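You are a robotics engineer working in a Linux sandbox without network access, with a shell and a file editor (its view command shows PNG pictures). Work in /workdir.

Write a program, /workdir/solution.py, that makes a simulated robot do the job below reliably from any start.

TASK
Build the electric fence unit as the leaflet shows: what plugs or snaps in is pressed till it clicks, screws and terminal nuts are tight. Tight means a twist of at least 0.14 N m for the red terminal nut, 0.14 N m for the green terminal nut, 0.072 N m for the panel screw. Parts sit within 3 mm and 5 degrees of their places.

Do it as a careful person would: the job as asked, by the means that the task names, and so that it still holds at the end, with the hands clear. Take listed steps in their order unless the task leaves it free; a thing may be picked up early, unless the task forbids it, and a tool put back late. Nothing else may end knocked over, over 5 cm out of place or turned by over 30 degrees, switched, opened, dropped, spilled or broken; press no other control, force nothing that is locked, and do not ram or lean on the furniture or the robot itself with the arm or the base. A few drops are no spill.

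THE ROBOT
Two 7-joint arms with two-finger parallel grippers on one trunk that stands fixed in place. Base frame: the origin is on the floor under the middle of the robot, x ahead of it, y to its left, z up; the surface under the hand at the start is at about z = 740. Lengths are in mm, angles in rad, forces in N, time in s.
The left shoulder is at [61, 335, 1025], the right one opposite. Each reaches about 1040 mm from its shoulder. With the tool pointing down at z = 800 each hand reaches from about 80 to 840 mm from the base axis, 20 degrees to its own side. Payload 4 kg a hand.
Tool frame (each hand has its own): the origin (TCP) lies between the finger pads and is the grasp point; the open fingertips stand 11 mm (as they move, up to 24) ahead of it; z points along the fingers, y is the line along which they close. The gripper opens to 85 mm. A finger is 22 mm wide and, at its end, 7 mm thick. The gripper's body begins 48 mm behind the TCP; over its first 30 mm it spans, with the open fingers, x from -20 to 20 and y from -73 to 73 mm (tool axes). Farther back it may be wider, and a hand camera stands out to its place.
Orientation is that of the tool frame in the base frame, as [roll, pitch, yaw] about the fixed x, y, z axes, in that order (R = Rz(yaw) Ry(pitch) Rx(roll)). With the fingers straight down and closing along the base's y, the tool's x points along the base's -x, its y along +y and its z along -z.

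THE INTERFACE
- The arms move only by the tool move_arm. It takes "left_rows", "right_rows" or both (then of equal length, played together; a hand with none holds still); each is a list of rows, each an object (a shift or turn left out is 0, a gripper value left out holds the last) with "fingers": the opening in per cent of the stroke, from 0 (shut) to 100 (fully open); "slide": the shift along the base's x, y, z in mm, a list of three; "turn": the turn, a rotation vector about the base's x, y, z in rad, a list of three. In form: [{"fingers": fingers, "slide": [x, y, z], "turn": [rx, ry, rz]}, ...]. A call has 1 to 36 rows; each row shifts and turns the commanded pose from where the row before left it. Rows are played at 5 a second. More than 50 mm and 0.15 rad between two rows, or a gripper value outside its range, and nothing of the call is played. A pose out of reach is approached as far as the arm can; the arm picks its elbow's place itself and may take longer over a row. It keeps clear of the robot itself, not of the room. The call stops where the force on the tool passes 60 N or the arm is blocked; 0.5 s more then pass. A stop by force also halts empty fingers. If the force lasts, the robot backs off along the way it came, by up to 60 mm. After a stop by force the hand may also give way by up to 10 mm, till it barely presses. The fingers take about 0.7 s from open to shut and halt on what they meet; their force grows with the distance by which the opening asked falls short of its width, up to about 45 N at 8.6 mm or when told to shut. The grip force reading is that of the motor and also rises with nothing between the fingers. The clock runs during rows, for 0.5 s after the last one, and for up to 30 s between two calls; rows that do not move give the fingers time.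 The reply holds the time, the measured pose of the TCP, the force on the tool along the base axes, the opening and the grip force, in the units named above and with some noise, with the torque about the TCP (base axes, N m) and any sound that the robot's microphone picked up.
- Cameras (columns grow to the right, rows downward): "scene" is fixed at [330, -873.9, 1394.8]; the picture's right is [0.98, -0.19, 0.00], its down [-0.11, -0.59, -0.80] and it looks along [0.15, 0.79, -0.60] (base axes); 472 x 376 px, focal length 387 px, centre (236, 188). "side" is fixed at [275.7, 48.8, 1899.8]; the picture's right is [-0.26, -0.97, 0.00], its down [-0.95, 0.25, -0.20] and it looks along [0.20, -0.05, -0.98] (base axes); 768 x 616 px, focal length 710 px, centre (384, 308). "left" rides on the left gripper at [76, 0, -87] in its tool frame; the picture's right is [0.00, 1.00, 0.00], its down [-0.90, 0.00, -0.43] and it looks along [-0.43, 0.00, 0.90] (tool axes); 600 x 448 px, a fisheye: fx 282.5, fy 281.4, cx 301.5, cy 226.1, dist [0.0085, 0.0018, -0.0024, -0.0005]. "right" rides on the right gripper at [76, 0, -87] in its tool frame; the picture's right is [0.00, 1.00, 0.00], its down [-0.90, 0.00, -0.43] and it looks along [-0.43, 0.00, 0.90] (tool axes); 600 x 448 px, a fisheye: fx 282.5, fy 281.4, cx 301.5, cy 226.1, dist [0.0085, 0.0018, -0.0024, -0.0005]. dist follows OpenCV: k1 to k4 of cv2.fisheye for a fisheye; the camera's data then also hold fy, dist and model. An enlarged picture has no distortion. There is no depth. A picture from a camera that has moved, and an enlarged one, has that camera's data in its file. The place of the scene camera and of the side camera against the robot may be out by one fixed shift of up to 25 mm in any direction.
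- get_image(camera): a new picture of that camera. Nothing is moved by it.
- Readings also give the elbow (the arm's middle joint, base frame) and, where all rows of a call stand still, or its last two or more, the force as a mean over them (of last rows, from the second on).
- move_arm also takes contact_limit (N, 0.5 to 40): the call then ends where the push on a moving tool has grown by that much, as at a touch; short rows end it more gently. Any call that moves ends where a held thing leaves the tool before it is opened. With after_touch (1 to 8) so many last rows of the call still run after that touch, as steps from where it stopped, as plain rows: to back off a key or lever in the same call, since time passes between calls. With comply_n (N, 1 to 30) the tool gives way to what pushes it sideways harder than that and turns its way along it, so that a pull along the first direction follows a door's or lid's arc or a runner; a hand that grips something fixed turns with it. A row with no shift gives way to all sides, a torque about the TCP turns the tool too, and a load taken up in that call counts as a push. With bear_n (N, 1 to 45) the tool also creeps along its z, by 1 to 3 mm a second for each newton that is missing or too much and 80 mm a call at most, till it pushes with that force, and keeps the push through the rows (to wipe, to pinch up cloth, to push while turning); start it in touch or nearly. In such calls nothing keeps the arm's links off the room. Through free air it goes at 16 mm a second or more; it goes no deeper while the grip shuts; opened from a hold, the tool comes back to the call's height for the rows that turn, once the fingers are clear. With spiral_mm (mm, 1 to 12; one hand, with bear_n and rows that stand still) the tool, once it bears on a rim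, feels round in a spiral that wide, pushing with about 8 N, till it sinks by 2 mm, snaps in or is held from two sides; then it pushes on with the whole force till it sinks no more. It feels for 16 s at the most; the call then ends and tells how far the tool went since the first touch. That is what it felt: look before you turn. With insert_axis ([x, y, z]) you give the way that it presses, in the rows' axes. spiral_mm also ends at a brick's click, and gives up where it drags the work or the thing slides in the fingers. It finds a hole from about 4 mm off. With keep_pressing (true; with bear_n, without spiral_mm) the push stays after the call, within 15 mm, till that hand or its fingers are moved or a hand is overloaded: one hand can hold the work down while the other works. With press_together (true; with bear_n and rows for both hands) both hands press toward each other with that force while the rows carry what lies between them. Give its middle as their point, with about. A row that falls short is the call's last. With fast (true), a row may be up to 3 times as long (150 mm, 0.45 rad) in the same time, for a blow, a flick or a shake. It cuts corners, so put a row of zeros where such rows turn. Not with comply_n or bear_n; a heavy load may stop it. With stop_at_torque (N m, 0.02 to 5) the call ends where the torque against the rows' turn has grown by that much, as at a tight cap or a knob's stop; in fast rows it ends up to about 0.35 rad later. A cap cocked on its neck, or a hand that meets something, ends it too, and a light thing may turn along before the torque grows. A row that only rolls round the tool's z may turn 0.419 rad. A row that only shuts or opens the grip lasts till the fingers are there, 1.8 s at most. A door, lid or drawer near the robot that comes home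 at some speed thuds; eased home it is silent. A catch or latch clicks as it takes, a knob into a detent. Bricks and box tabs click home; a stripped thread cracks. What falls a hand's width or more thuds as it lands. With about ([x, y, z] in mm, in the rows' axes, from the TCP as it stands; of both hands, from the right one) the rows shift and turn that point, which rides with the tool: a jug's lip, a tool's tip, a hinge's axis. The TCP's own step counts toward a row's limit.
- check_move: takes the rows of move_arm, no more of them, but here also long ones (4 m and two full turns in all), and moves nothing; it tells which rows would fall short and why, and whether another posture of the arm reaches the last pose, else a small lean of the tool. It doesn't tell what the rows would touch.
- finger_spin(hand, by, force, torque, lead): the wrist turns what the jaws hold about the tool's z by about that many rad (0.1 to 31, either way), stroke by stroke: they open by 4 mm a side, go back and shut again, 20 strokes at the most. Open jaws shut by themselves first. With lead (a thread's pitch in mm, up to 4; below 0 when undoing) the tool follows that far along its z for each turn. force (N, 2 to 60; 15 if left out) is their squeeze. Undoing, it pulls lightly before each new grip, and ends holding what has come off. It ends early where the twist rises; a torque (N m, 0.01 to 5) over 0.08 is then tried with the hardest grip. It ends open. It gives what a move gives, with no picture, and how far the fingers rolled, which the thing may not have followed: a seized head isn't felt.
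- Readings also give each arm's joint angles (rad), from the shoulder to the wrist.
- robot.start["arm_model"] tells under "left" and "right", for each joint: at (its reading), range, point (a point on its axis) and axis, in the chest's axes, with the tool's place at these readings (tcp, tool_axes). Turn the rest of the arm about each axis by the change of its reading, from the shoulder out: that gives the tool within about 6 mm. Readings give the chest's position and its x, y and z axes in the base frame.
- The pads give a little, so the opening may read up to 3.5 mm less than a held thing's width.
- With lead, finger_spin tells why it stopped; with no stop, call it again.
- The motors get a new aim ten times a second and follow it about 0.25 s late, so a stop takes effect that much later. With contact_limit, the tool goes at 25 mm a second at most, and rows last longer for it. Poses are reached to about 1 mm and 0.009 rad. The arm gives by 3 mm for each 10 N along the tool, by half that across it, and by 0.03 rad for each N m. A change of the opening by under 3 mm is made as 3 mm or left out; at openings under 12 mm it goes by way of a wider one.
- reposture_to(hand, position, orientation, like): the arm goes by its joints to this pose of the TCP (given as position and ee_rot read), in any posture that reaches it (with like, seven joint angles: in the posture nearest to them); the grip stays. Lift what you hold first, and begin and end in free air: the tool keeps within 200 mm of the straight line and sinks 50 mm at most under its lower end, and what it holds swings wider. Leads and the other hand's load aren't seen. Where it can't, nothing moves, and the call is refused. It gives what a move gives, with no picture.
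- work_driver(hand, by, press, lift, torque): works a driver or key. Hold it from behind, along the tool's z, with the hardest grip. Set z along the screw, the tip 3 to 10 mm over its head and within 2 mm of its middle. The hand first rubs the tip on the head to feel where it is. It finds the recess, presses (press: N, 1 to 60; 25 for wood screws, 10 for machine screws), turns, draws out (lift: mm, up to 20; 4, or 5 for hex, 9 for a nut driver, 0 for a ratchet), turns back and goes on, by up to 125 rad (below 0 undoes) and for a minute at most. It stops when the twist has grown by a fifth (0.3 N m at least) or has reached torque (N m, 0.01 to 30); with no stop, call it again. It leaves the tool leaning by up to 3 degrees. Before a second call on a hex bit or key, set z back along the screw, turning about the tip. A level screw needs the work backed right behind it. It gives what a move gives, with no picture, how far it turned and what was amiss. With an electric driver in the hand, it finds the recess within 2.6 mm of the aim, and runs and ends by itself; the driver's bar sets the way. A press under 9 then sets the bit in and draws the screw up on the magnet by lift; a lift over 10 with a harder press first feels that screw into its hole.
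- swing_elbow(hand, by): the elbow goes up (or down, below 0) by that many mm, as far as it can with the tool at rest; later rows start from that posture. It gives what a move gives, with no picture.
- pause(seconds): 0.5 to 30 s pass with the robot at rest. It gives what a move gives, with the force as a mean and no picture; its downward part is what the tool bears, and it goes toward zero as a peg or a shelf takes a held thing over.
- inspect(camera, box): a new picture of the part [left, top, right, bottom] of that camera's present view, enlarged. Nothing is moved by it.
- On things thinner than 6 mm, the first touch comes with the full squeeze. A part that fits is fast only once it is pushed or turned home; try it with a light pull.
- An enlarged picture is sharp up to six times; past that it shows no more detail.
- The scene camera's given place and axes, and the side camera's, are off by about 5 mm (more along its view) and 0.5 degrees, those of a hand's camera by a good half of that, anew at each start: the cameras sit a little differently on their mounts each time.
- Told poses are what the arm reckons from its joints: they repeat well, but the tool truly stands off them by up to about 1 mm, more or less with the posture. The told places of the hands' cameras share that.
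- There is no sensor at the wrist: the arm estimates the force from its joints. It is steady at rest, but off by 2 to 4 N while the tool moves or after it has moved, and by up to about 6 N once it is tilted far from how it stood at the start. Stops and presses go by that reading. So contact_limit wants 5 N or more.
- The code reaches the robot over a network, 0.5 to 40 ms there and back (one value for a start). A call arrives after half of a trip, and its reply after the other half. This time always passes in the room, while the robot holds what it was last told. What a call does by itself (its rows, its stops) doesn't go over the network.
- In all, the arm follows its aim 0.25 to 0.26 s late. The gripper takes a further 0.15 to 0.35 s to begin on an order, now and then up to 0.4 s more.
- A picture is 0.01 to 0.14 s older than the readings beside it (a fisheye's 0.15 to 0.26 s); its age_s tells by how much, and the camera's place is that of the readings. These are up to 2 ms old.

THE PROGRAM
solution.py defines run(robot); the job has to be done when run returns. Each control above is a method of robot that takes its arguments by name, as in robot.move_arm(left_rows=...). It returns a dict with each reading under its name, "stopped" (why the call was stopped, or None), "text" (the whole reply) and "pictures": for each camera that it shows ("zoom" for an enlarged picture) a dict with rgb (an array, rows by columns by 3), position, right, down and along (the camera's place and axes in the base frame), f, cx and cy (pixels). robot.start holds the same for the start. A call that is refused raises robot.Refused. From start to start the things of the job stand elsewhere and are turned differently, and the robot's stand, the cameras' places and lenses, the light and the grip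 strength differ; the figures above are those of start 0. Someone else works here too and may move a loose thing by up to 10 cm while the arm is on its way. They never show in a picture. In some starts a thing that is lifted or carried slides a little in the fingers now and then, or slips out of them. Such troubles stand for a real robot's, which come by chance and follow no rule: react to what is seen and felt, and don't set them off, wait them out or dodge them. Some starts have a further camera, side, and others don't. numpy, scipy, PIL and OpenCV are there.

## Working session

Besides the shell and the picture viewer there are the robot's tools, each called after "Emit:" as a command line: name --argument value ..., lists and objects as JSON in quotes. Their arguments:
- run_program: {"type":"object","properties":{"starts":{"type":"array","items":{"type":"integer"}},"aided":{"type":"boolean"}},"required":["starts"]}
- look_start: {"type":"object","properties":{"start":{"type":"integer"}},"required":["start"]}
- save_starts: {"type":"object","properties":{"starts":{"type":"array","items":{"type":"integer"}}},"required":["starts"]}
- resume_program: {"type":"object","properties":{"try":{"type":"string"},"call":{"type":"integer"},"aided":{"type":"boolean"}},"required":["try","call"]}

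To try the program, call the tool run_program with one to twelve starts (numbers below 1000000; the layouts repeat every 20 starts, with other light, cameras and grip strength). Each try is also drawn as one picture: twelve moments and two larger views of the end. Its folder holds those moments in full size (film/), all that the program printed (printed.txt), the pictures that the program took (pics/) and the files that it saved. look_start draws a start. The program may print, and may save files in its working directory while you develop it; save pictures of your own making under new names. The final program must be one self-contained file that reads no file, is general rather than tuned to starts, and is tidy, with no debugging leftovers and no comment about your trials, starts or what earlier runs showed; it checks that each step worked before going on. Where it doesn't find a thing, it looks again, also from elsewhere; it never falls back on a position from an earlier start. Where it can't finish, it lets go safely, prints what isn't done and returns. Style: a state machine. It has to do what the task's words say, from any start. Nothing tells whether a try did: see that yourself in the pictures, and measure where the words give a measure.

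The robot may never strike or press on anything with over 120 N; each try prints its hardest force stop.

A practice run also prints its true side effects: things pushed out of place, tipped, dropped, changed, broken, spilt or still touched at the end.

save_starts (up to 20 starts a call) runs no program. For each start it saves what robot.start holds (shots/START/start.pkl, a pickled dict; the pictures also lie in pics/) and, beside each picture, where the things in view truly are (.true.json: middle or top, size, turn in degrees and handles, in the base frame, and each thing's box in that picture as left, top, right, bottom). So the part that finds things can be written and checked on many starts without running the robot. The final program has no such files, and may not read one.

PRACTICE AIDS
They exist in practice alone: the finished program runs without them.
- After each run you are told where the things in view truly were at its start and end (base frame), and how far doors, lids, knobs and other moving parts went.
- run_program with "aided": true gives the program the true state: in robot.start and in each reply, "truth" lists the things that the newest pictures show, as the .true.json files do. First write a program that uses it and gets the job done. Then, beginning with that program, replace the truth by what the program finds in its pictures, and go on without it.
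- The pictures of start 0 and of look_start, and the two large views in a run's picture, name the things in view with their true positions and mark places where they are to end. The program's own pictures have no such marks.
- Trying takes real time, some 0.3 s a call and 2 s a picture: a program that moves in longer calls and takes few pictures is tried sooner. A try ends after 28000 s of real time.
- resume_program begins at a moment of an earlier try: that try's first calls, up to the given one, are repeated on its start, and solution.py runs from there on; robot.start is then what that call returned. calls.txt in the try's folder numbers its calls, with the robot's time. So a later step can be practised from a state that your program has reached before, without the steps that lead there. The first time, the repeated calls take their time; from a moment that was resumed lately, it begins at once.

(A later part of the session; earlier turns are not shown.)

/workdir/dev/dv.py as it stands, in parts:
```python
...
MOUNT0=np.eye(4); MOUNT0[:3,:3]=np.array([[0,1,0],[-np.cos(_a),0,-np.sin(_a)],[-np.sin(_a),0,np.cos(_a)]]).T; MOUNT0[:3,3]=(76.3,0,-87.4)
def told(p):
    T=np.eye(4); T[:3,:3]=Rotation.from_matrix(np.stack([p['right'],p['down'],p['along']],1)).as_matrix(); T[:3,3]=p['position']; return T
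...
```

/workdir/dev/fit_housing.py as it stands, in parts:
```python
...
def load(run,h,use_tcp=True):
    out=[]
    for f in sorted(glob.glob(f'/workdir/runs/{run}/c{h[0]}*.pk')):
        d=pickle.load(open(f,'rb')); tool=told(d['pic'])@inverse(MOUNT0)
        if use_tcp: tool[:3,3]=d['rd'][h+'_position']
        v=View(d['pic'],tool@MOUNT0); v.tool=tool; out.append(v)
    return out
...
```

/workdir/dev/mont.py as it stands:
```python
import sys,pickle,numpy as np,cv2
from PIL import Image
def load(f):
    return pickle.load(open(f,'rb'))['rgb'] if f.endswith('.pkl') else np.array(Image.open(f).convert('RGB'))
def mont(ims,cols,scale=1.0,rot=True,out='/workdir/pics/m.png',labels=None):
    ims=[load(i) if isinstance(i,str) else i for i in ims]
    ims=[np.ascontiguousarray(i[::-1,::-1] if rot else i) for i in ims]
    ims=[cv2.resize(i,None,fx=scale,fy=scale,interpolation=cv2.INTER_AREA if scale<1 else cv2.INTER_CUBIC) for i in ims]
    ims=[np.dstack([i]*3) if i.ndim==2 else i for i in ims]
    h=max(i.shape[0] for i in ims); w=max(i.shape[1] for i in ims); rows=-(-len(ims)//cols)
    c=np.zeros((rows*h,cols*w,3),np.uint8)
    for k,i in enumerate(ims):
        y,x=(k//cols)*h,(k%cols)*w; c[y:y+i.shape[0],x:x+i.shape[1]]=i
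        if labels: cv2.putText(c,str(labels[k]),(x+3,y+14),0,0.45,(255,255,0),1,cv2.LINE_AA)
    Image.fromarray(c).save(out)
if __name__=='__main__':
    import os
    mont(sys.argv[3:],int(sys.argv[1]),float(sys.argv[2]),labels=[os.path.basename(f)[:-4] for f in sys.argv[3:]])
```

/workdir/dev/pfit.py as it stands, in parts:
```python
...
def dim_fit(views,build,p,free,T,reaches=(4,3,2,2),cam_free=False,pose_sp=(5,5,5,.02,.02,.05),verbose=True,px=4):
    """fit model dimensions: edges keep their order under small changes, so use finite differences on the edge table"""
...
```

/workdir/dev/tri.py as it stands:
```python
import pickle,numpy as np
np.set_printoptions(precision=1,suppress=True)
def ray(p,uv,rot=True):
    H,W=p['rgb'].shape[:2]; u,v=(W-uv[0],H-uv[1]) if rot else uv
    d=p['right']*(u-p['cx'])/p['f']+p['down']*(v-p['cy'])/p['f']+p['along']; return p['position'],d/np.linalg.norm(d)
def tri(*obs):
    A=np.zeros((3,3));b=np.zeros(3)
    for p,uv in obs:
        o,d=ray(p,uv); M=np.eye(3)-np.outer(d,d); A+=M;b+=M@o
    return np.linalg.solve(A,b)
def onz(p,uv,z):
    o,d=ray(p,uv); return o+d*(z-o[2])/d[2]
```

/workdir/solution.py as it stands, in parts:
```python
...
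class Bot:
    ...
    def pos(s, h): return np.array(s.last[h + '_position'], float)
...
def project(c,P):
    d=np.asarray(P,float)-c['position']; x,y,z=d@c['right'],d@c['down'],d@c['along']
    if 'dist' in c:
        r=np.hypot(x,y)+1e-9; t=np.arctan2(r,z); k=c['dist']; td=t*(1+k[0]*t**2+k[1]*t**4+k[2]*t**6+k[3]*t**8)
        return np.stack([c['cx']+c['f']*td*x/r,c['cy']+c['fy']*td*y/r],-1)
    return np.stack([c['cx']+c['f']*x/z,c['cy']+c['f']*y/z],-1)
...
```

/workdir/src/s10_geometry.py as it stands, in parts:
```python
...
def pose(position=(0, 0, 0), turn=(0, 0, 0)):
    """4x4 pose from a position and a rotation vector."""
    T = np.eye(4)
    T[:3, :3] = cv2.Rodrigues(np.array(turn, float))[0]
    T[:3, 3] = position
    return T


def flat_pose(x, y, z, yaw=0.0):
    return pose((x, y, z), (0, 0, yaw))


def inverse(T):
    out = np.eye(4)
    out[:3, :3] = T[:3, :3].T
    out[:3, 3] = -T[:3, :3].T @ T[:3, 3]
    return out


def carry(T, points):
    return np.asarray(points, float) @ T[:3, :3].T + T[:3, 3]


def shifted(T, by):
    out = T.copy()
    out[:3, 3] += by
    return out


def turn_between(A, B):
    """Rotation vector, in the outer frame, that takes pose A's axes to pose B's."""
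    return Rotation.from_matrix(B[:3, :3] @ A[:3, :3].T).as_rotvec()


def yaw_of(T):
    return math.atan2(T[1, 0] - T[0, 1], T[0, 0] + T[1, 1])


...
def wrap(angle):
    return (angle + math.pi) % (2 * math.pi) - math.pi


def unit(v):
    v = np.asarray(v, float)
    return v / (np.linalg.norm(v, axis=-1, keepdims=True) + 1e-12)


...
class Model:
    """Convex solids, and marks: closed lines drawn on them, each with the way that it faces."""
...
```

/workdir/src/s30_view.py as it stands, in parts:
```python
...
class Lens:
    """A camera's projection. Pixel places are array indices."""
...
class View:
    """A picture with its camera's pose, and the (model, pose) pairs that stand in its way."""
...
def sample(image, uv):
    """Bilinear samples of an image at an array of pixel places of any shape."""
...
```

View /workdir/pics/m.png

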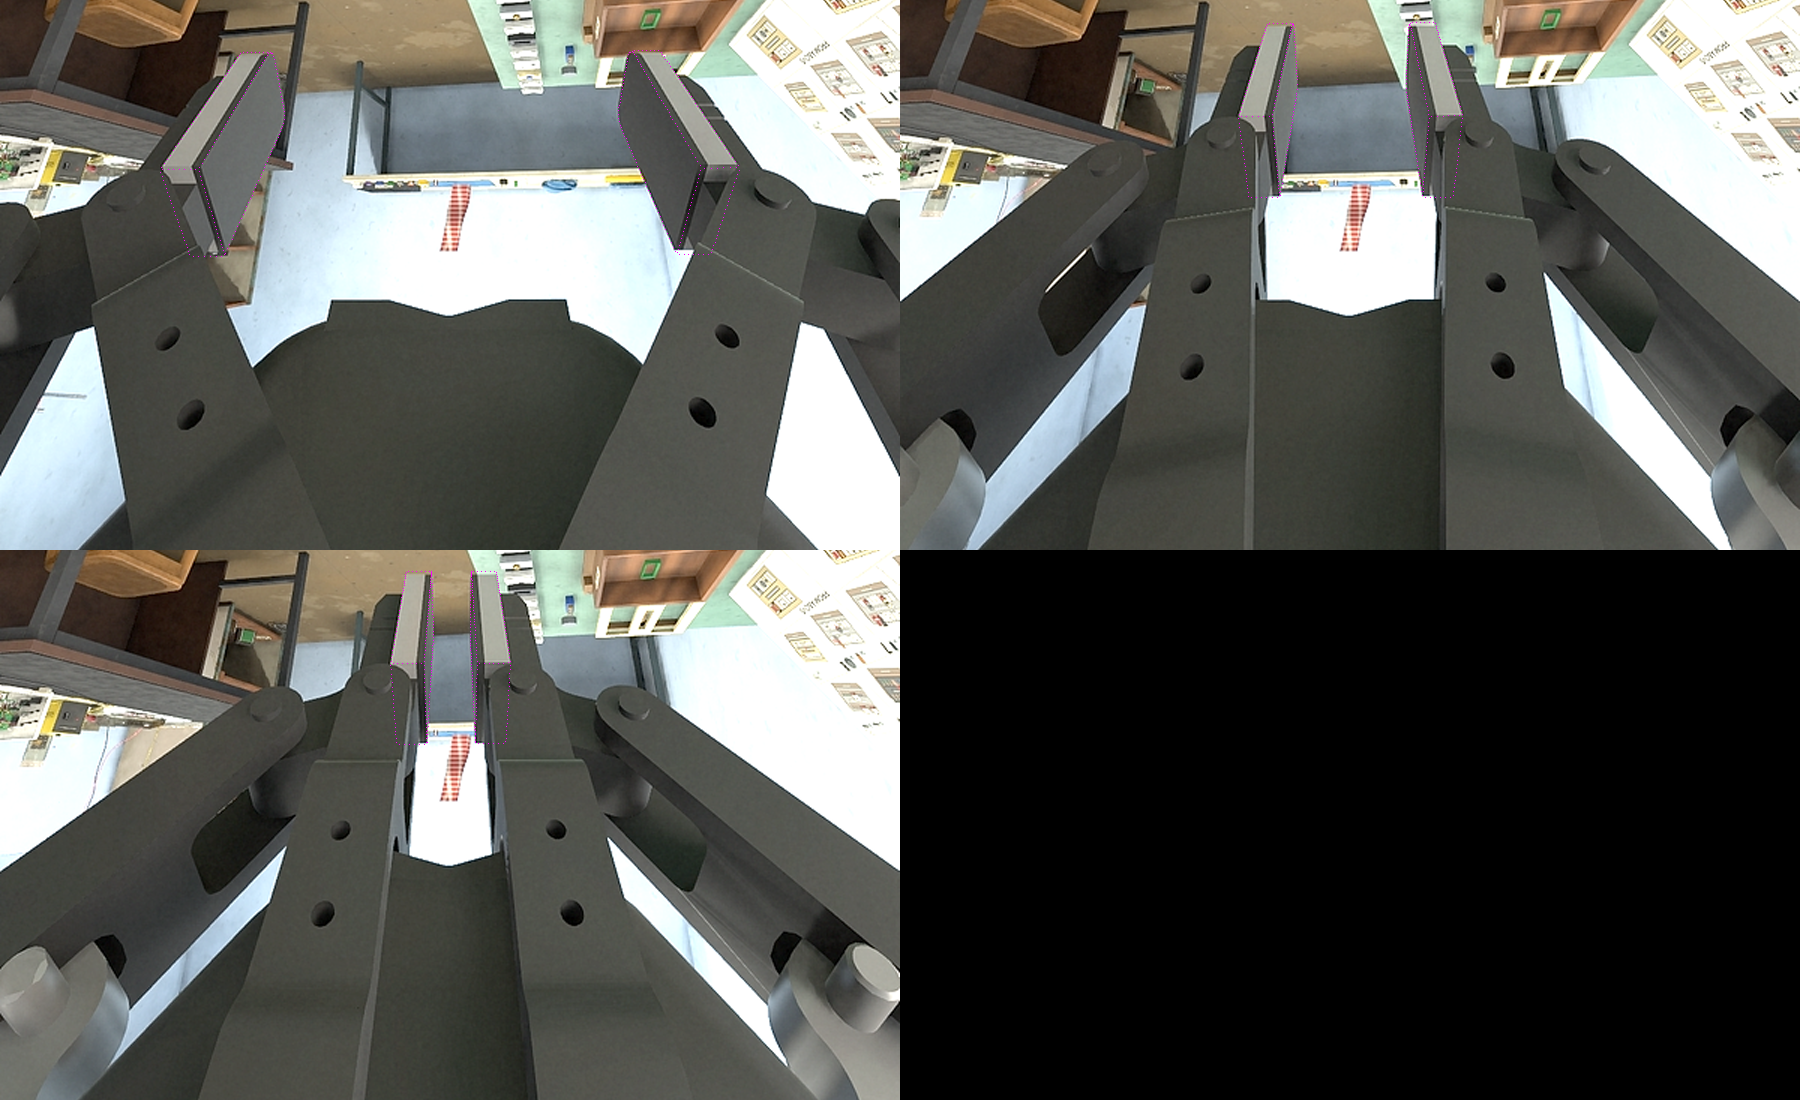

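```bash
cd /workdir
cat > src/s40_arm.py <<'E'
# ----------------------------------------------------------------------------
# The arms
# ----------------------------------------------------------------------------

POINTING_DOWN = pose(turn=(0, math.pi, 0))
WRIST_LENGTH = 309.5
STROKE = 85.0
CAMERA_PITCH = 0.445
NOMINAL_MOUNT = np.array([[0, -math.cos(CAMERA_PITCH), -math.sin(CAMERA_PITCH), 76.0],
                          [1, 0, 0, 0],
                          [0, -math.sin(CAMERA_PITCH), math.cos(CAMERA_PITCH), -87.5],
                          [0, 0, 0, 1]])


def tool_pose(position, yaw=0.0, lean=(0, 0, 0)):
    """The tool pointing down, turned by yaw (0: camera towards the robot), then leant."""
    return pose(position, lean) @ pose(turn=(0, 0, yaw)) @ POINTING_DOWN


def yaw_and_lean(T):
    """Inverse of tool_pose for the tool's orientation."""
    axis = np.cross(-UP, T[:3, 2])
    lean = unit(axis) * math.atan2(np.linalg.norm(axis), -T[2, 2])
    return yaw_of(pose(turn=-lean) @ T @ POINTING_DOWN), lean


def tip_length(opening):
    """How far the fingertips stand ahead of the TCP."""
    return math.sqrt(57.15 ** 2 - (opening / 2 - 5.1) ** 2) - 32.2


class Hand:
    """One arm with its gripper and camera: its last readings, and moves to absolute poses."""

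    def __init__(self, robot, name):
        self.robot, self.name = robot, name
        self.side = 1 if name == "left" else -1
        self.shoulder = np.array(robot.start["chest position"]) + robot.start["arm_model"][name]["point"][1]
        self.fisheye = Lens(robot.start["pictures"][name])
        self.mount = NOMINAL_MOUNT.copy()
        self.yaw = 0.0
        self.read(robot.start)
        self.aim = self.pose.copy()

    def read(self, reply):
        self.reply = reply
        self.pose = pose(reply[self.name + "_position"], Rotation.from_euler("xyz", reply[self.name + "_ee_rot"]).as_rotvec())
        self.yaw += wrap(yaw_and_lean(self.pose)[0] - self.yaw)
        self.force = np.array(reply[self.name + "_force"], float)
        self.moment = np.array(reply[self.name + "_moment"], float)
        self.opening = float(reply[self.name + "_grip_width"])
        return reply

    @property
    def position(self):
        return self.pose[:3, 3].copy()

    def stretch(self, T):
        """Distance from the shoulder to the wrist when the tool is at T."""
        return float(np.linalg.norm(T[:3, 3] - WRIST_LENGTH * T[:3, 2] - self.shoulder))

    def bearing(self, position):
        return math.atan2(position[1] - self.shoulder[1], position[0] - self.shoulder[0])

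    def winding(self, T):
        """T's yaw within the wrist's range, the nearer one where the ends of the range overlap."""
        middle = self.bearing(T[:3, 3]) + self.side * 3.0
        yaw = middle + wrap(yaw_and_lean(T)[0] - middle)
        near = self.yaw + wrap(yaw - self.yaw)
        slack = 3.4 if self.stretch(T) < 660 else 3.15
        return near if abs(near - middle) < slack else yaw

    def play(self, poses, opening=None, rest=0, **options):
        """Plays one row for each pose. True where the last one was reached with no stop."""
        poses = list(poses) + [poses[-1] if len(poses) else self.aim] * rest
        for first in range(0, len(poses), 36):
            chain = [self.aim] + poses[first:first + 36]
            rows = [{"slide": (b - a)[:3, 3].tolist(), "turn": turn_between(a, b).tolist()} for a, b in zip(chain, chain[1:])]
            if opening is not None and first == 0:
                rows[0]["fingers"] = float(np.clip(100 * opening / STROKE, 0, 100))
            yaws = [self.yaw]
            for T in chain[1:]:
                yaws.append(yaws[-1] + wrap(yaw_and_lean(T)[0] - yaws[-1]))
            reply = self.read(self.robot.move_arm(**{self.name + "_rows": rows}, **options))
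            off = [np.linalg.norm(T[:3, 3] - self.pose[:3, 3]) + 100 * np.linalg.norm(turn_between(T, self.pose)) for T in chain]
            nearest = yaws[len(off) - 1 - int(np.argmin(off[::-1]))]
            self.yaw = nearest + wrap(self.yaw - nearest)
            cut_short = bool(reply["stopped"]) or "out of reach" in reply["text"]
            self.aim = self.pose.copy() if cut_short or off[-1] > 3 else chain[-1]
            if cut_short:
                return False
        return True

    def path(self, start, start_yaw, goal, goal_yaw, step=45.0):
        """Poses along a straight line, with the yaw and the lean changing evenly."""
        lean0, lean1 = yaw_and_lean(start)[1], yaw_and_lean(goal)[1]
        shift = goal[:3, 3] - start[:3, 3]
        turning = math.hypot(goal_yaw - start_yaw, np.linalg.norm(lean1 - lean0)) * (1 + 0.3 * np.linalg.norm(lean0 + lean1))
        count = max(1, math.ceil(max(np.linalg.norm(shift) / step, turning / 0.14)))
        return [tool_pose(start[:3, 3] + s * shift, start_yaw + s * (goal_yaw - start_yaw), lean0 + s * (lean1 - lean0))
                for s in np.arange(1, count + 1) / count]

    def aim_yaw(self):
        return self.yaw + wrap(yaw_and_lean(self.aim)[0] - self.yaw)

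    def slide(self, goal, step=45.0, **options):
        """A straight move with the shortest turn."""
        yaw = self.aim_yaw()
        return self.play(self.path(self.aim, yaw, goal, yaw + wrap(yaw_and_lean(goal)[0] - yaw), step), **options)

    def grip(self, opening):
        self.play([self.aim], opening)
        return self.opening

    def look(self, points=None, blockers=()):
        """A picture; enlarged to just hold `points`, if given. The arm must be at rest."""
        if points is None:
            picture = self.robot.get_image(camera=self.name)["pictures"][self.name]
        else:
            uv = self.fisheye.project(carry(inverse(self.pose @ self.mount), points))
            low, high = np.maximum(uv.min(0), 40), np.minimum(uv.max(0), self.fisheye.size - 40)
            half = np.maximum((high - low) / 2, 45)
            low, high = np.maximum((low + high) / 2 - half, 0), np.minimum((low + high) / 2 + half, self.fisheye.size)
            picture = self.robot.inspect(camera=self.name, box=[int(v) for v in (*low, *high)])["pictures"]["zoom"]
        axes = np.stack([picture["right"], picture["down"], picture["along"]], 1)
        tool = pose(self.position, Rotation.from_matrix(axes @ NOMINAL_MOUNT[:3, :3].T).as_rotvec())
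        view = View(picture, tool @ self.mount, blockers)
        view.tool = tool
        return view
E
cat > dev/build.py <<'E'
import sys,glob
mods=sorted(glob.glob('/workdir/src/s*.py'))
src='\n\n'.join(open(f).read().strip('\n')+'\n' for f in mods)
for t in sys.argv[1:]: src+='\n\n'+open(f'/workdir/dev/{t}.py').read()
open('/workdir/solution.py','w').write(src); compile(src,'solution.py','exec'); print(len(src.splitlines()),'lines')
E
cat > dev/x1.py <<'E'
import pickle
def go(h,T,**k):
    return h.play(h.path(h.aim,h.aim_yaw(),T,h.winding(T)),**k)
def run(robot):
    L,R=Hand(robot,'left'),Hand(robot,'right')
    go(L,tool_pose((400,450,1050)))
    c=robot.start['pictures']['scene']; cam=np.eye(4); cam[:3,:3]=np.stack([c['right'],c['down'],c['along']],1); cam[:3,3]=c['position']
    # name,x,y,closing angle deg,width,tip height
    items=[('relay',474,-225,56,22,17),('rocker',606,-368,107,24,14),('display',365,-282,12,28,14),('lamp',573,-222,0,16,16),('knob',None,None,0,22,8),('nut',None,None,0,24,11),('screw',594,-470,0,9,11.5),('fuse',415,-275,90,5,23),('siren',413,-490,0,42,22)]
    loc={'knob':(KX,KY),'nut':(NX,NY)}
    for n,x,y,a,w,zt in items:
        if x is None: x,y=loc[n]
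        yaw=(a-90)*DEG; yaw=-1.57+wrap(2*(yaw+1.57))/2
        T=tool_pose((x,y,740+zt+tip_length(w)),yaw)
        go(R,shifted(T,(0,0,120)),opening=w+14)
        R.slide(shifted(T,(0,0,15)),step=30); R.slide(T,step=5,contact_limit=8)
        R.grip(0); print(n,'width',R.opening,R.reply['right_grasp_force'],R.force,R.position,R.reply['time'])
        R.slide(shifted(T,(0,0,120)),step=30,rest=2)
        v=R.look(carry(R.pose,[(-25,-25,24),(25,25,24),(0,0,45),(0,0,0)])); pickle.dump((v.rgb.astype(np.uint8),vars(v.lens),v.tool,R.opening,T),open(n+'_own.pk','wb'))
        P=c['position']+400*c['along']
        for k,(yw,tl) in enumerate([(-1.76,0.64),(-3.33,0.64),(-3.33,1.45)]):
            go(R,tool_pose(P,yw,np.array(c['right'])*-tl),rest=2)
            uv=Lens(c).project(carry(inverse(cam),carry(R.pose,[(0,0,26)])))[0]
            p=robot.inspect(camera='scene',box=[int(uv[0]-39),int(uv[1]-31),int(uv[0]+39),int(uv[1]+31)])['pictures']['zoom']
            pickle.dump((p,R.pose,R.opening),open(f'{n}_{k}.pk','wb'))
        go(R,shifted(T,(0,0,120))); R.slide(shifted(T,(0,0,12)),step=30); R.slide(T,step=4,contact_limit=6); print('  down',R.reply['stopped'],R.force,R.position,R.opening)
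        R.grip(w+12); R.slide(shifted(T,(0,0,120)),step=30)
E
cd dev; python3 - <<'E'
from tri import *
L=lambda n:pickle.load(open(f'/workdir/runs/006_start0/{n}.pkl','rb'))
print('knob',tri((L('p15o'),(332,266)),(L('p15t'),(326,316))))
print('green',tri((L('p13o'),(228,278)),(L('p13t'),(234,324))))
print('red',tri((L('p14o'),(346,194)),(L('p14t'),(350,198))))
E
```

```text
knob [ 603.8 -324.9  757.6]
green [ 552.8 -270.5  758.5]
red [ 659.8 -223.1  759.4]
```

```bash
cd /workdir; sed -i 's/^import pickle$/import pickle\nKX,KY,NX,NY=604.3,-324,553.3,-269.5/' dev/x1.py; python3 dev/build.py x1
```

```text
478 lines
```

Emit:
run_program --starts '[0]'

```text
start 0: the program ran to its end; ended at 263 s after 155 calls; force stops 0; side effects: none; picture: runs/009_start0/film.png
truly, at the start (base frame, mm): battery pack middle [439.0, 191.0, 767.0], turned 95.0 degrees; pulse capacitor middle [723.0, 9.0, 764.0], turned 47.0 degrees; pulse transformer middle [665.0, -491.0, 766.0], turned -16.0 degrees; round siren middle [413.0, -490.0, 758.0], turned -80.0 degrees; control board middle [418.0, 337.0, 756.0], turned 69.0 degrees; fence unit panel middle [648.0, 346.0, 766.0], turned -47.0 degrees; plug-in relay middle [474.0, -225.0, 754.0], turned -34.0 degrees; red fuse middle [415.0, -275.0, 759.0], turned -90.0 degrees; yellow fuse middle [415.0, -315.0, 759.0], turned -90.0 degrees; panel screw middle [594.0, -470.0, 748.0], turned -163.0 degrees; rocker switch middle [619.0, -423.0, 752.0], turned 12.0 degrees; rocker switch middle [606.0, -368.0, 752.0], turned -163.0 degrees; rocker switch middle [462.0, -178.0, 752.0], turned -90.0 degrees; rocker switch middle [463.0, -418.0, 752.0], turned 128.0 degrees; voltage display middle [365.0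, -282.0, 750.0], turned 102.0 degrees; pulse lamp middle [573.0, -222.0, 752.0], turned 73.0 degrees
truly, at the end (base frame, mm): battery pack middle [439.0, 191.0, 767.0], turned 95.0 degrees; pulse capacitor middle [723.0, 9.0, 764.0], turned 47.0 degrees; pulse transformer middle [665.0, -491.0, 766.0], turned -16.0 degrees; round siren middle [413.0, -490.0, 758.0], turned -79.0 degrees; control board middle [418.0, 337.0, 756.0], turned 69.0 degrees; fence unit panel middle [648.0, 346.0, 766.0], turned -47.0 degrees; plug-in relay middle [474.0, -224.0, 754.0], turned -34.0 degrees; red fuse middle [414.0, -274.0, 759.0], turned -90.0 degrees; yellow fuse middle [415.0, -315.0, 759.0], turned -90.0 degrees; panel screw middle [595.0, -472.0, 748.0], turned -163.0 degrees; panel screw middle [513.0, -205.0, 748.0], turned 155.0 degrees; rocker switch middle [619.0, -423.0, 752.0], turned 12.0 degrees; rocker switch middle [605.0, -368.0, 752.0], turned -162.0 degrees; rocker switch middle [462.0, -178.0, 752.0], turned -90.0 degrees; rocker switch middle [463.0, -418.0, 752.0], turned 128.0 degrees; voltage display middle [364.0, -282.0, 750.0], turned 102.0 degrees
relay width 22.0 44.8 [-2.2  1.3 -0.5] [ 473.7 -224.9  781.9] 8.8
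  down None [ 0.5 -0.1  0.2] [ 473.6 -223.9  782.1] 22.0
rocker width 24.0 44.9 [ 0.4 -0.1  0.6] [ 606.  -366.7  779. ] 40.6
  down None [ 0.  -0.5  3.5] [ 605.1 -367.9  779.3] 24.0
display width 28.0 44.2 [ 1.3 -0.4 -0.5] [ 363.7 -282.3  777.7] 68.2
  down stopped in row 3 (right hand): the force on the tool changed by as much as was asked; the commanded pose now lies on the row's line, as far along as the tool got [-0.5  0.3  0.8] [ 363.8 -281.7  777.7] 28.0
lamp width 14.4 44.6 [0.1 0.5 2.2] [ 573.3 -222.4  780.6] 96.5
  down None [-0.5 -1.  -0.3] [ 573.9 -221.4  780.6] 14.4
knob width 22.0 44.8 [-0.5 -0.2  0.7] [ 605.3 -324.   772.5] 123.9
  down None [0.3 0.4 0.2] [ 605.8 -324.2  773. ] 22.0
nut width 25.6 45.1 [-0.9  0.4  1.1] [ 554.4 -269.9  776.3] 150.8
  down None [-1.1  0.1  3.1] [ 553.1 -270.6  776.3] 25.6
screw width 8.8 44.7 [-0.2 -0.6  0.9] [ 593.6 -470.6  776. ] 179.8
  down None [-0.2 -0.1  1.8] [ 594.1 -471.7  775.7] 8.8
fuse width 5.2 42.7 [0.6 0.9 0.5] [ 415.4 -274.7  787.8] 208.3
  down None [-1.   0.3  2.4] [ 414.6 -274.2  787.6] 5.2
siren width 41.2 44.9 [ 0.1  0.2 -0.1] [ 412.7 -490.3  785.1] 242.1
  down None [-0.6  0.2  1.2] [ 412.7 -489.9  785.6] 41.2
```

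```bash
cd /workdir/dev; cat > v1.py <<'E'
from dv import *
run=sorted(glob.glob('/workdir/runs/*_start0'))[-1]
ims=[];lab=[]
for n in ['relay','rocker','display','lamp','knob','nut','screw','fuse','siren']:
    for k in range(3):
        try: p,T,w=pickle.load(open(f'{run}/{n}_{k}.pk','rb'))
        except: continue
        ims.append((255*(p['rgb']/255.)**0.7).astype(np.uint8)[28:348,86:386]); lab.append(f'{n}{k} {400/p["f"]:.3f}')
mont(ims,6,1,False,labels=lab)
E
python3 v1.py
```

```text
(no output)
```

View /workdir/pics/m.png

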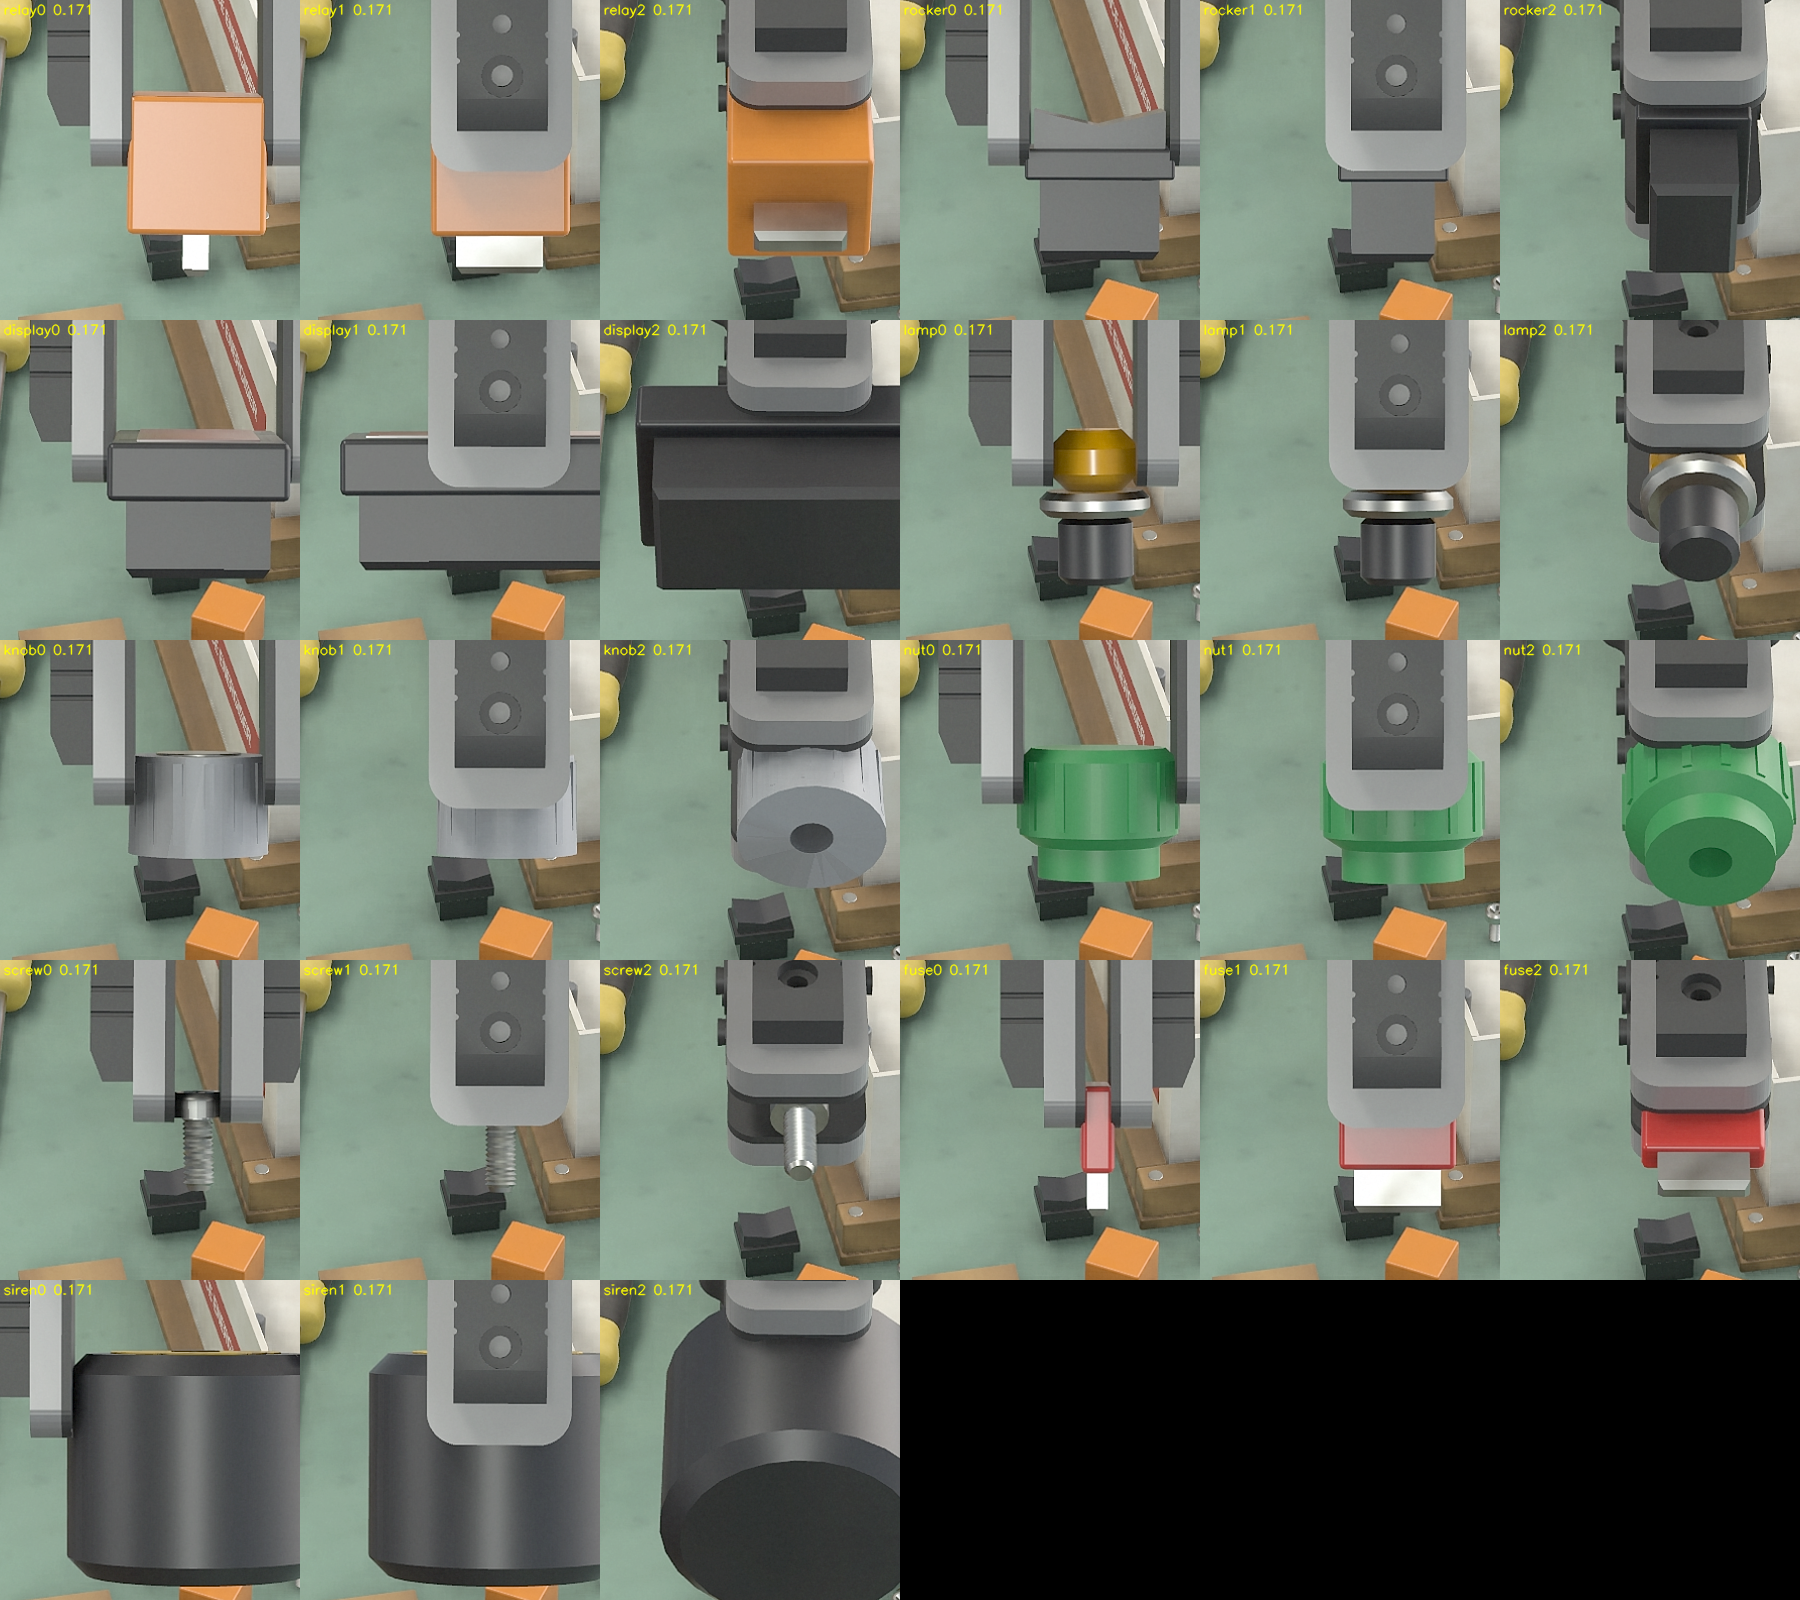

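```bash
cd /workdir/dev; cat >> dv.py <<'E'
def mount(pos,rv):
    M=pose(turn=np.array(rv)/1000)@MOUNT0; M[:3,3]=pos; return M
M0={'right':mount((75.7,0.8,-88.2),(-2.97,1.84,1.56)),'left':mount((75.6,0,-87.9),(-1.8,1.7,1.7))}
def v6(n,h):
    p=pickle.load(open(f'/workdir/runs/006_start0/{n}.pkl','rb')); tool=told(p)@inverse(MOUNT0)
    tool[:3,3]-={'right':(-.35,-.4,.3),'left':(-.75,-.8,-.45)}[h]
    return View(p,tool@M0[h])
def ortho_grid(v,T,hx,hy,z,res,step):
    X,Y=np.meshgrid(np.arange(hx,-hx,-res),np.arange(hy,-hy,-res),indexing='ij')
    im=sample(v.rgb,v.project(carry(T,np.stack([X,Y,0*X+z],-1)))).astype(np.uint8).copy()
    for a in np.arange(-(hx//step)*step,hx,step):
        r=min(int((hx-a)/res),len(im)-1); im[r,::5]=(255,0,255); cv2.putText(im,f'{a:g}',(0,r),0,0.35,(0,0,255))
    for a in np.arange(-(hy//step)*step,hy,step):
        c=min(int((hy-a)/res),im.shape[1]-1); im[::5,c]=(255,0,255); cv2.putText(im,f'{a:g}',(c,10),0,0.35,(0,0,255))
    return im
E
python3 - <<'E'
from pfit import *
vs=[v6('q2t','left'),v6('q2o','left')]
p,T=dim_fit(vs,lambda p:Model([box(p['a'],p['b'],0,21,'w')]),dict(a=178,b=248),['a','b'],flat_pose(648,346,740,43*DEG),pose_sp=(3,3,1,0.003,0.003,.03))
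a=ortho_grid(vs[0],T,95,130,21,0.28,10)
vs=[v6('q1t','left'),v6('q1o','left')]
p,T=dim_fit(vs,lambda p:Model([box(p['a'],p['b'],0,p['z'],'w')]),dict(a=56,b=110,z=2),['a','b','z'],flat_pose(418,337,740,159*DEG),reaches=(8,4,2,2),pose_sp=(3,3,0.3,0.003,0.003,.03))
b=ortho_grid(vs[0],T,32,60,2,0.14,5); c=ortho_grid(vs[0],T,32,60,10,0.14,5);d=ortho_grid(vs[0],T,32,60,32,0.14,5)
mont([a,b,c,d],2,1,False)
E
```

```text
T [648.56 346.77 740.88] 43.07 lean 0.55 mad 0.21 a=176.27 b=245.70
T [419.58 337.3  739.64] 159.09 lean 1.6 mad 0.35 a=56.48 b=111.11 z=0.06
```

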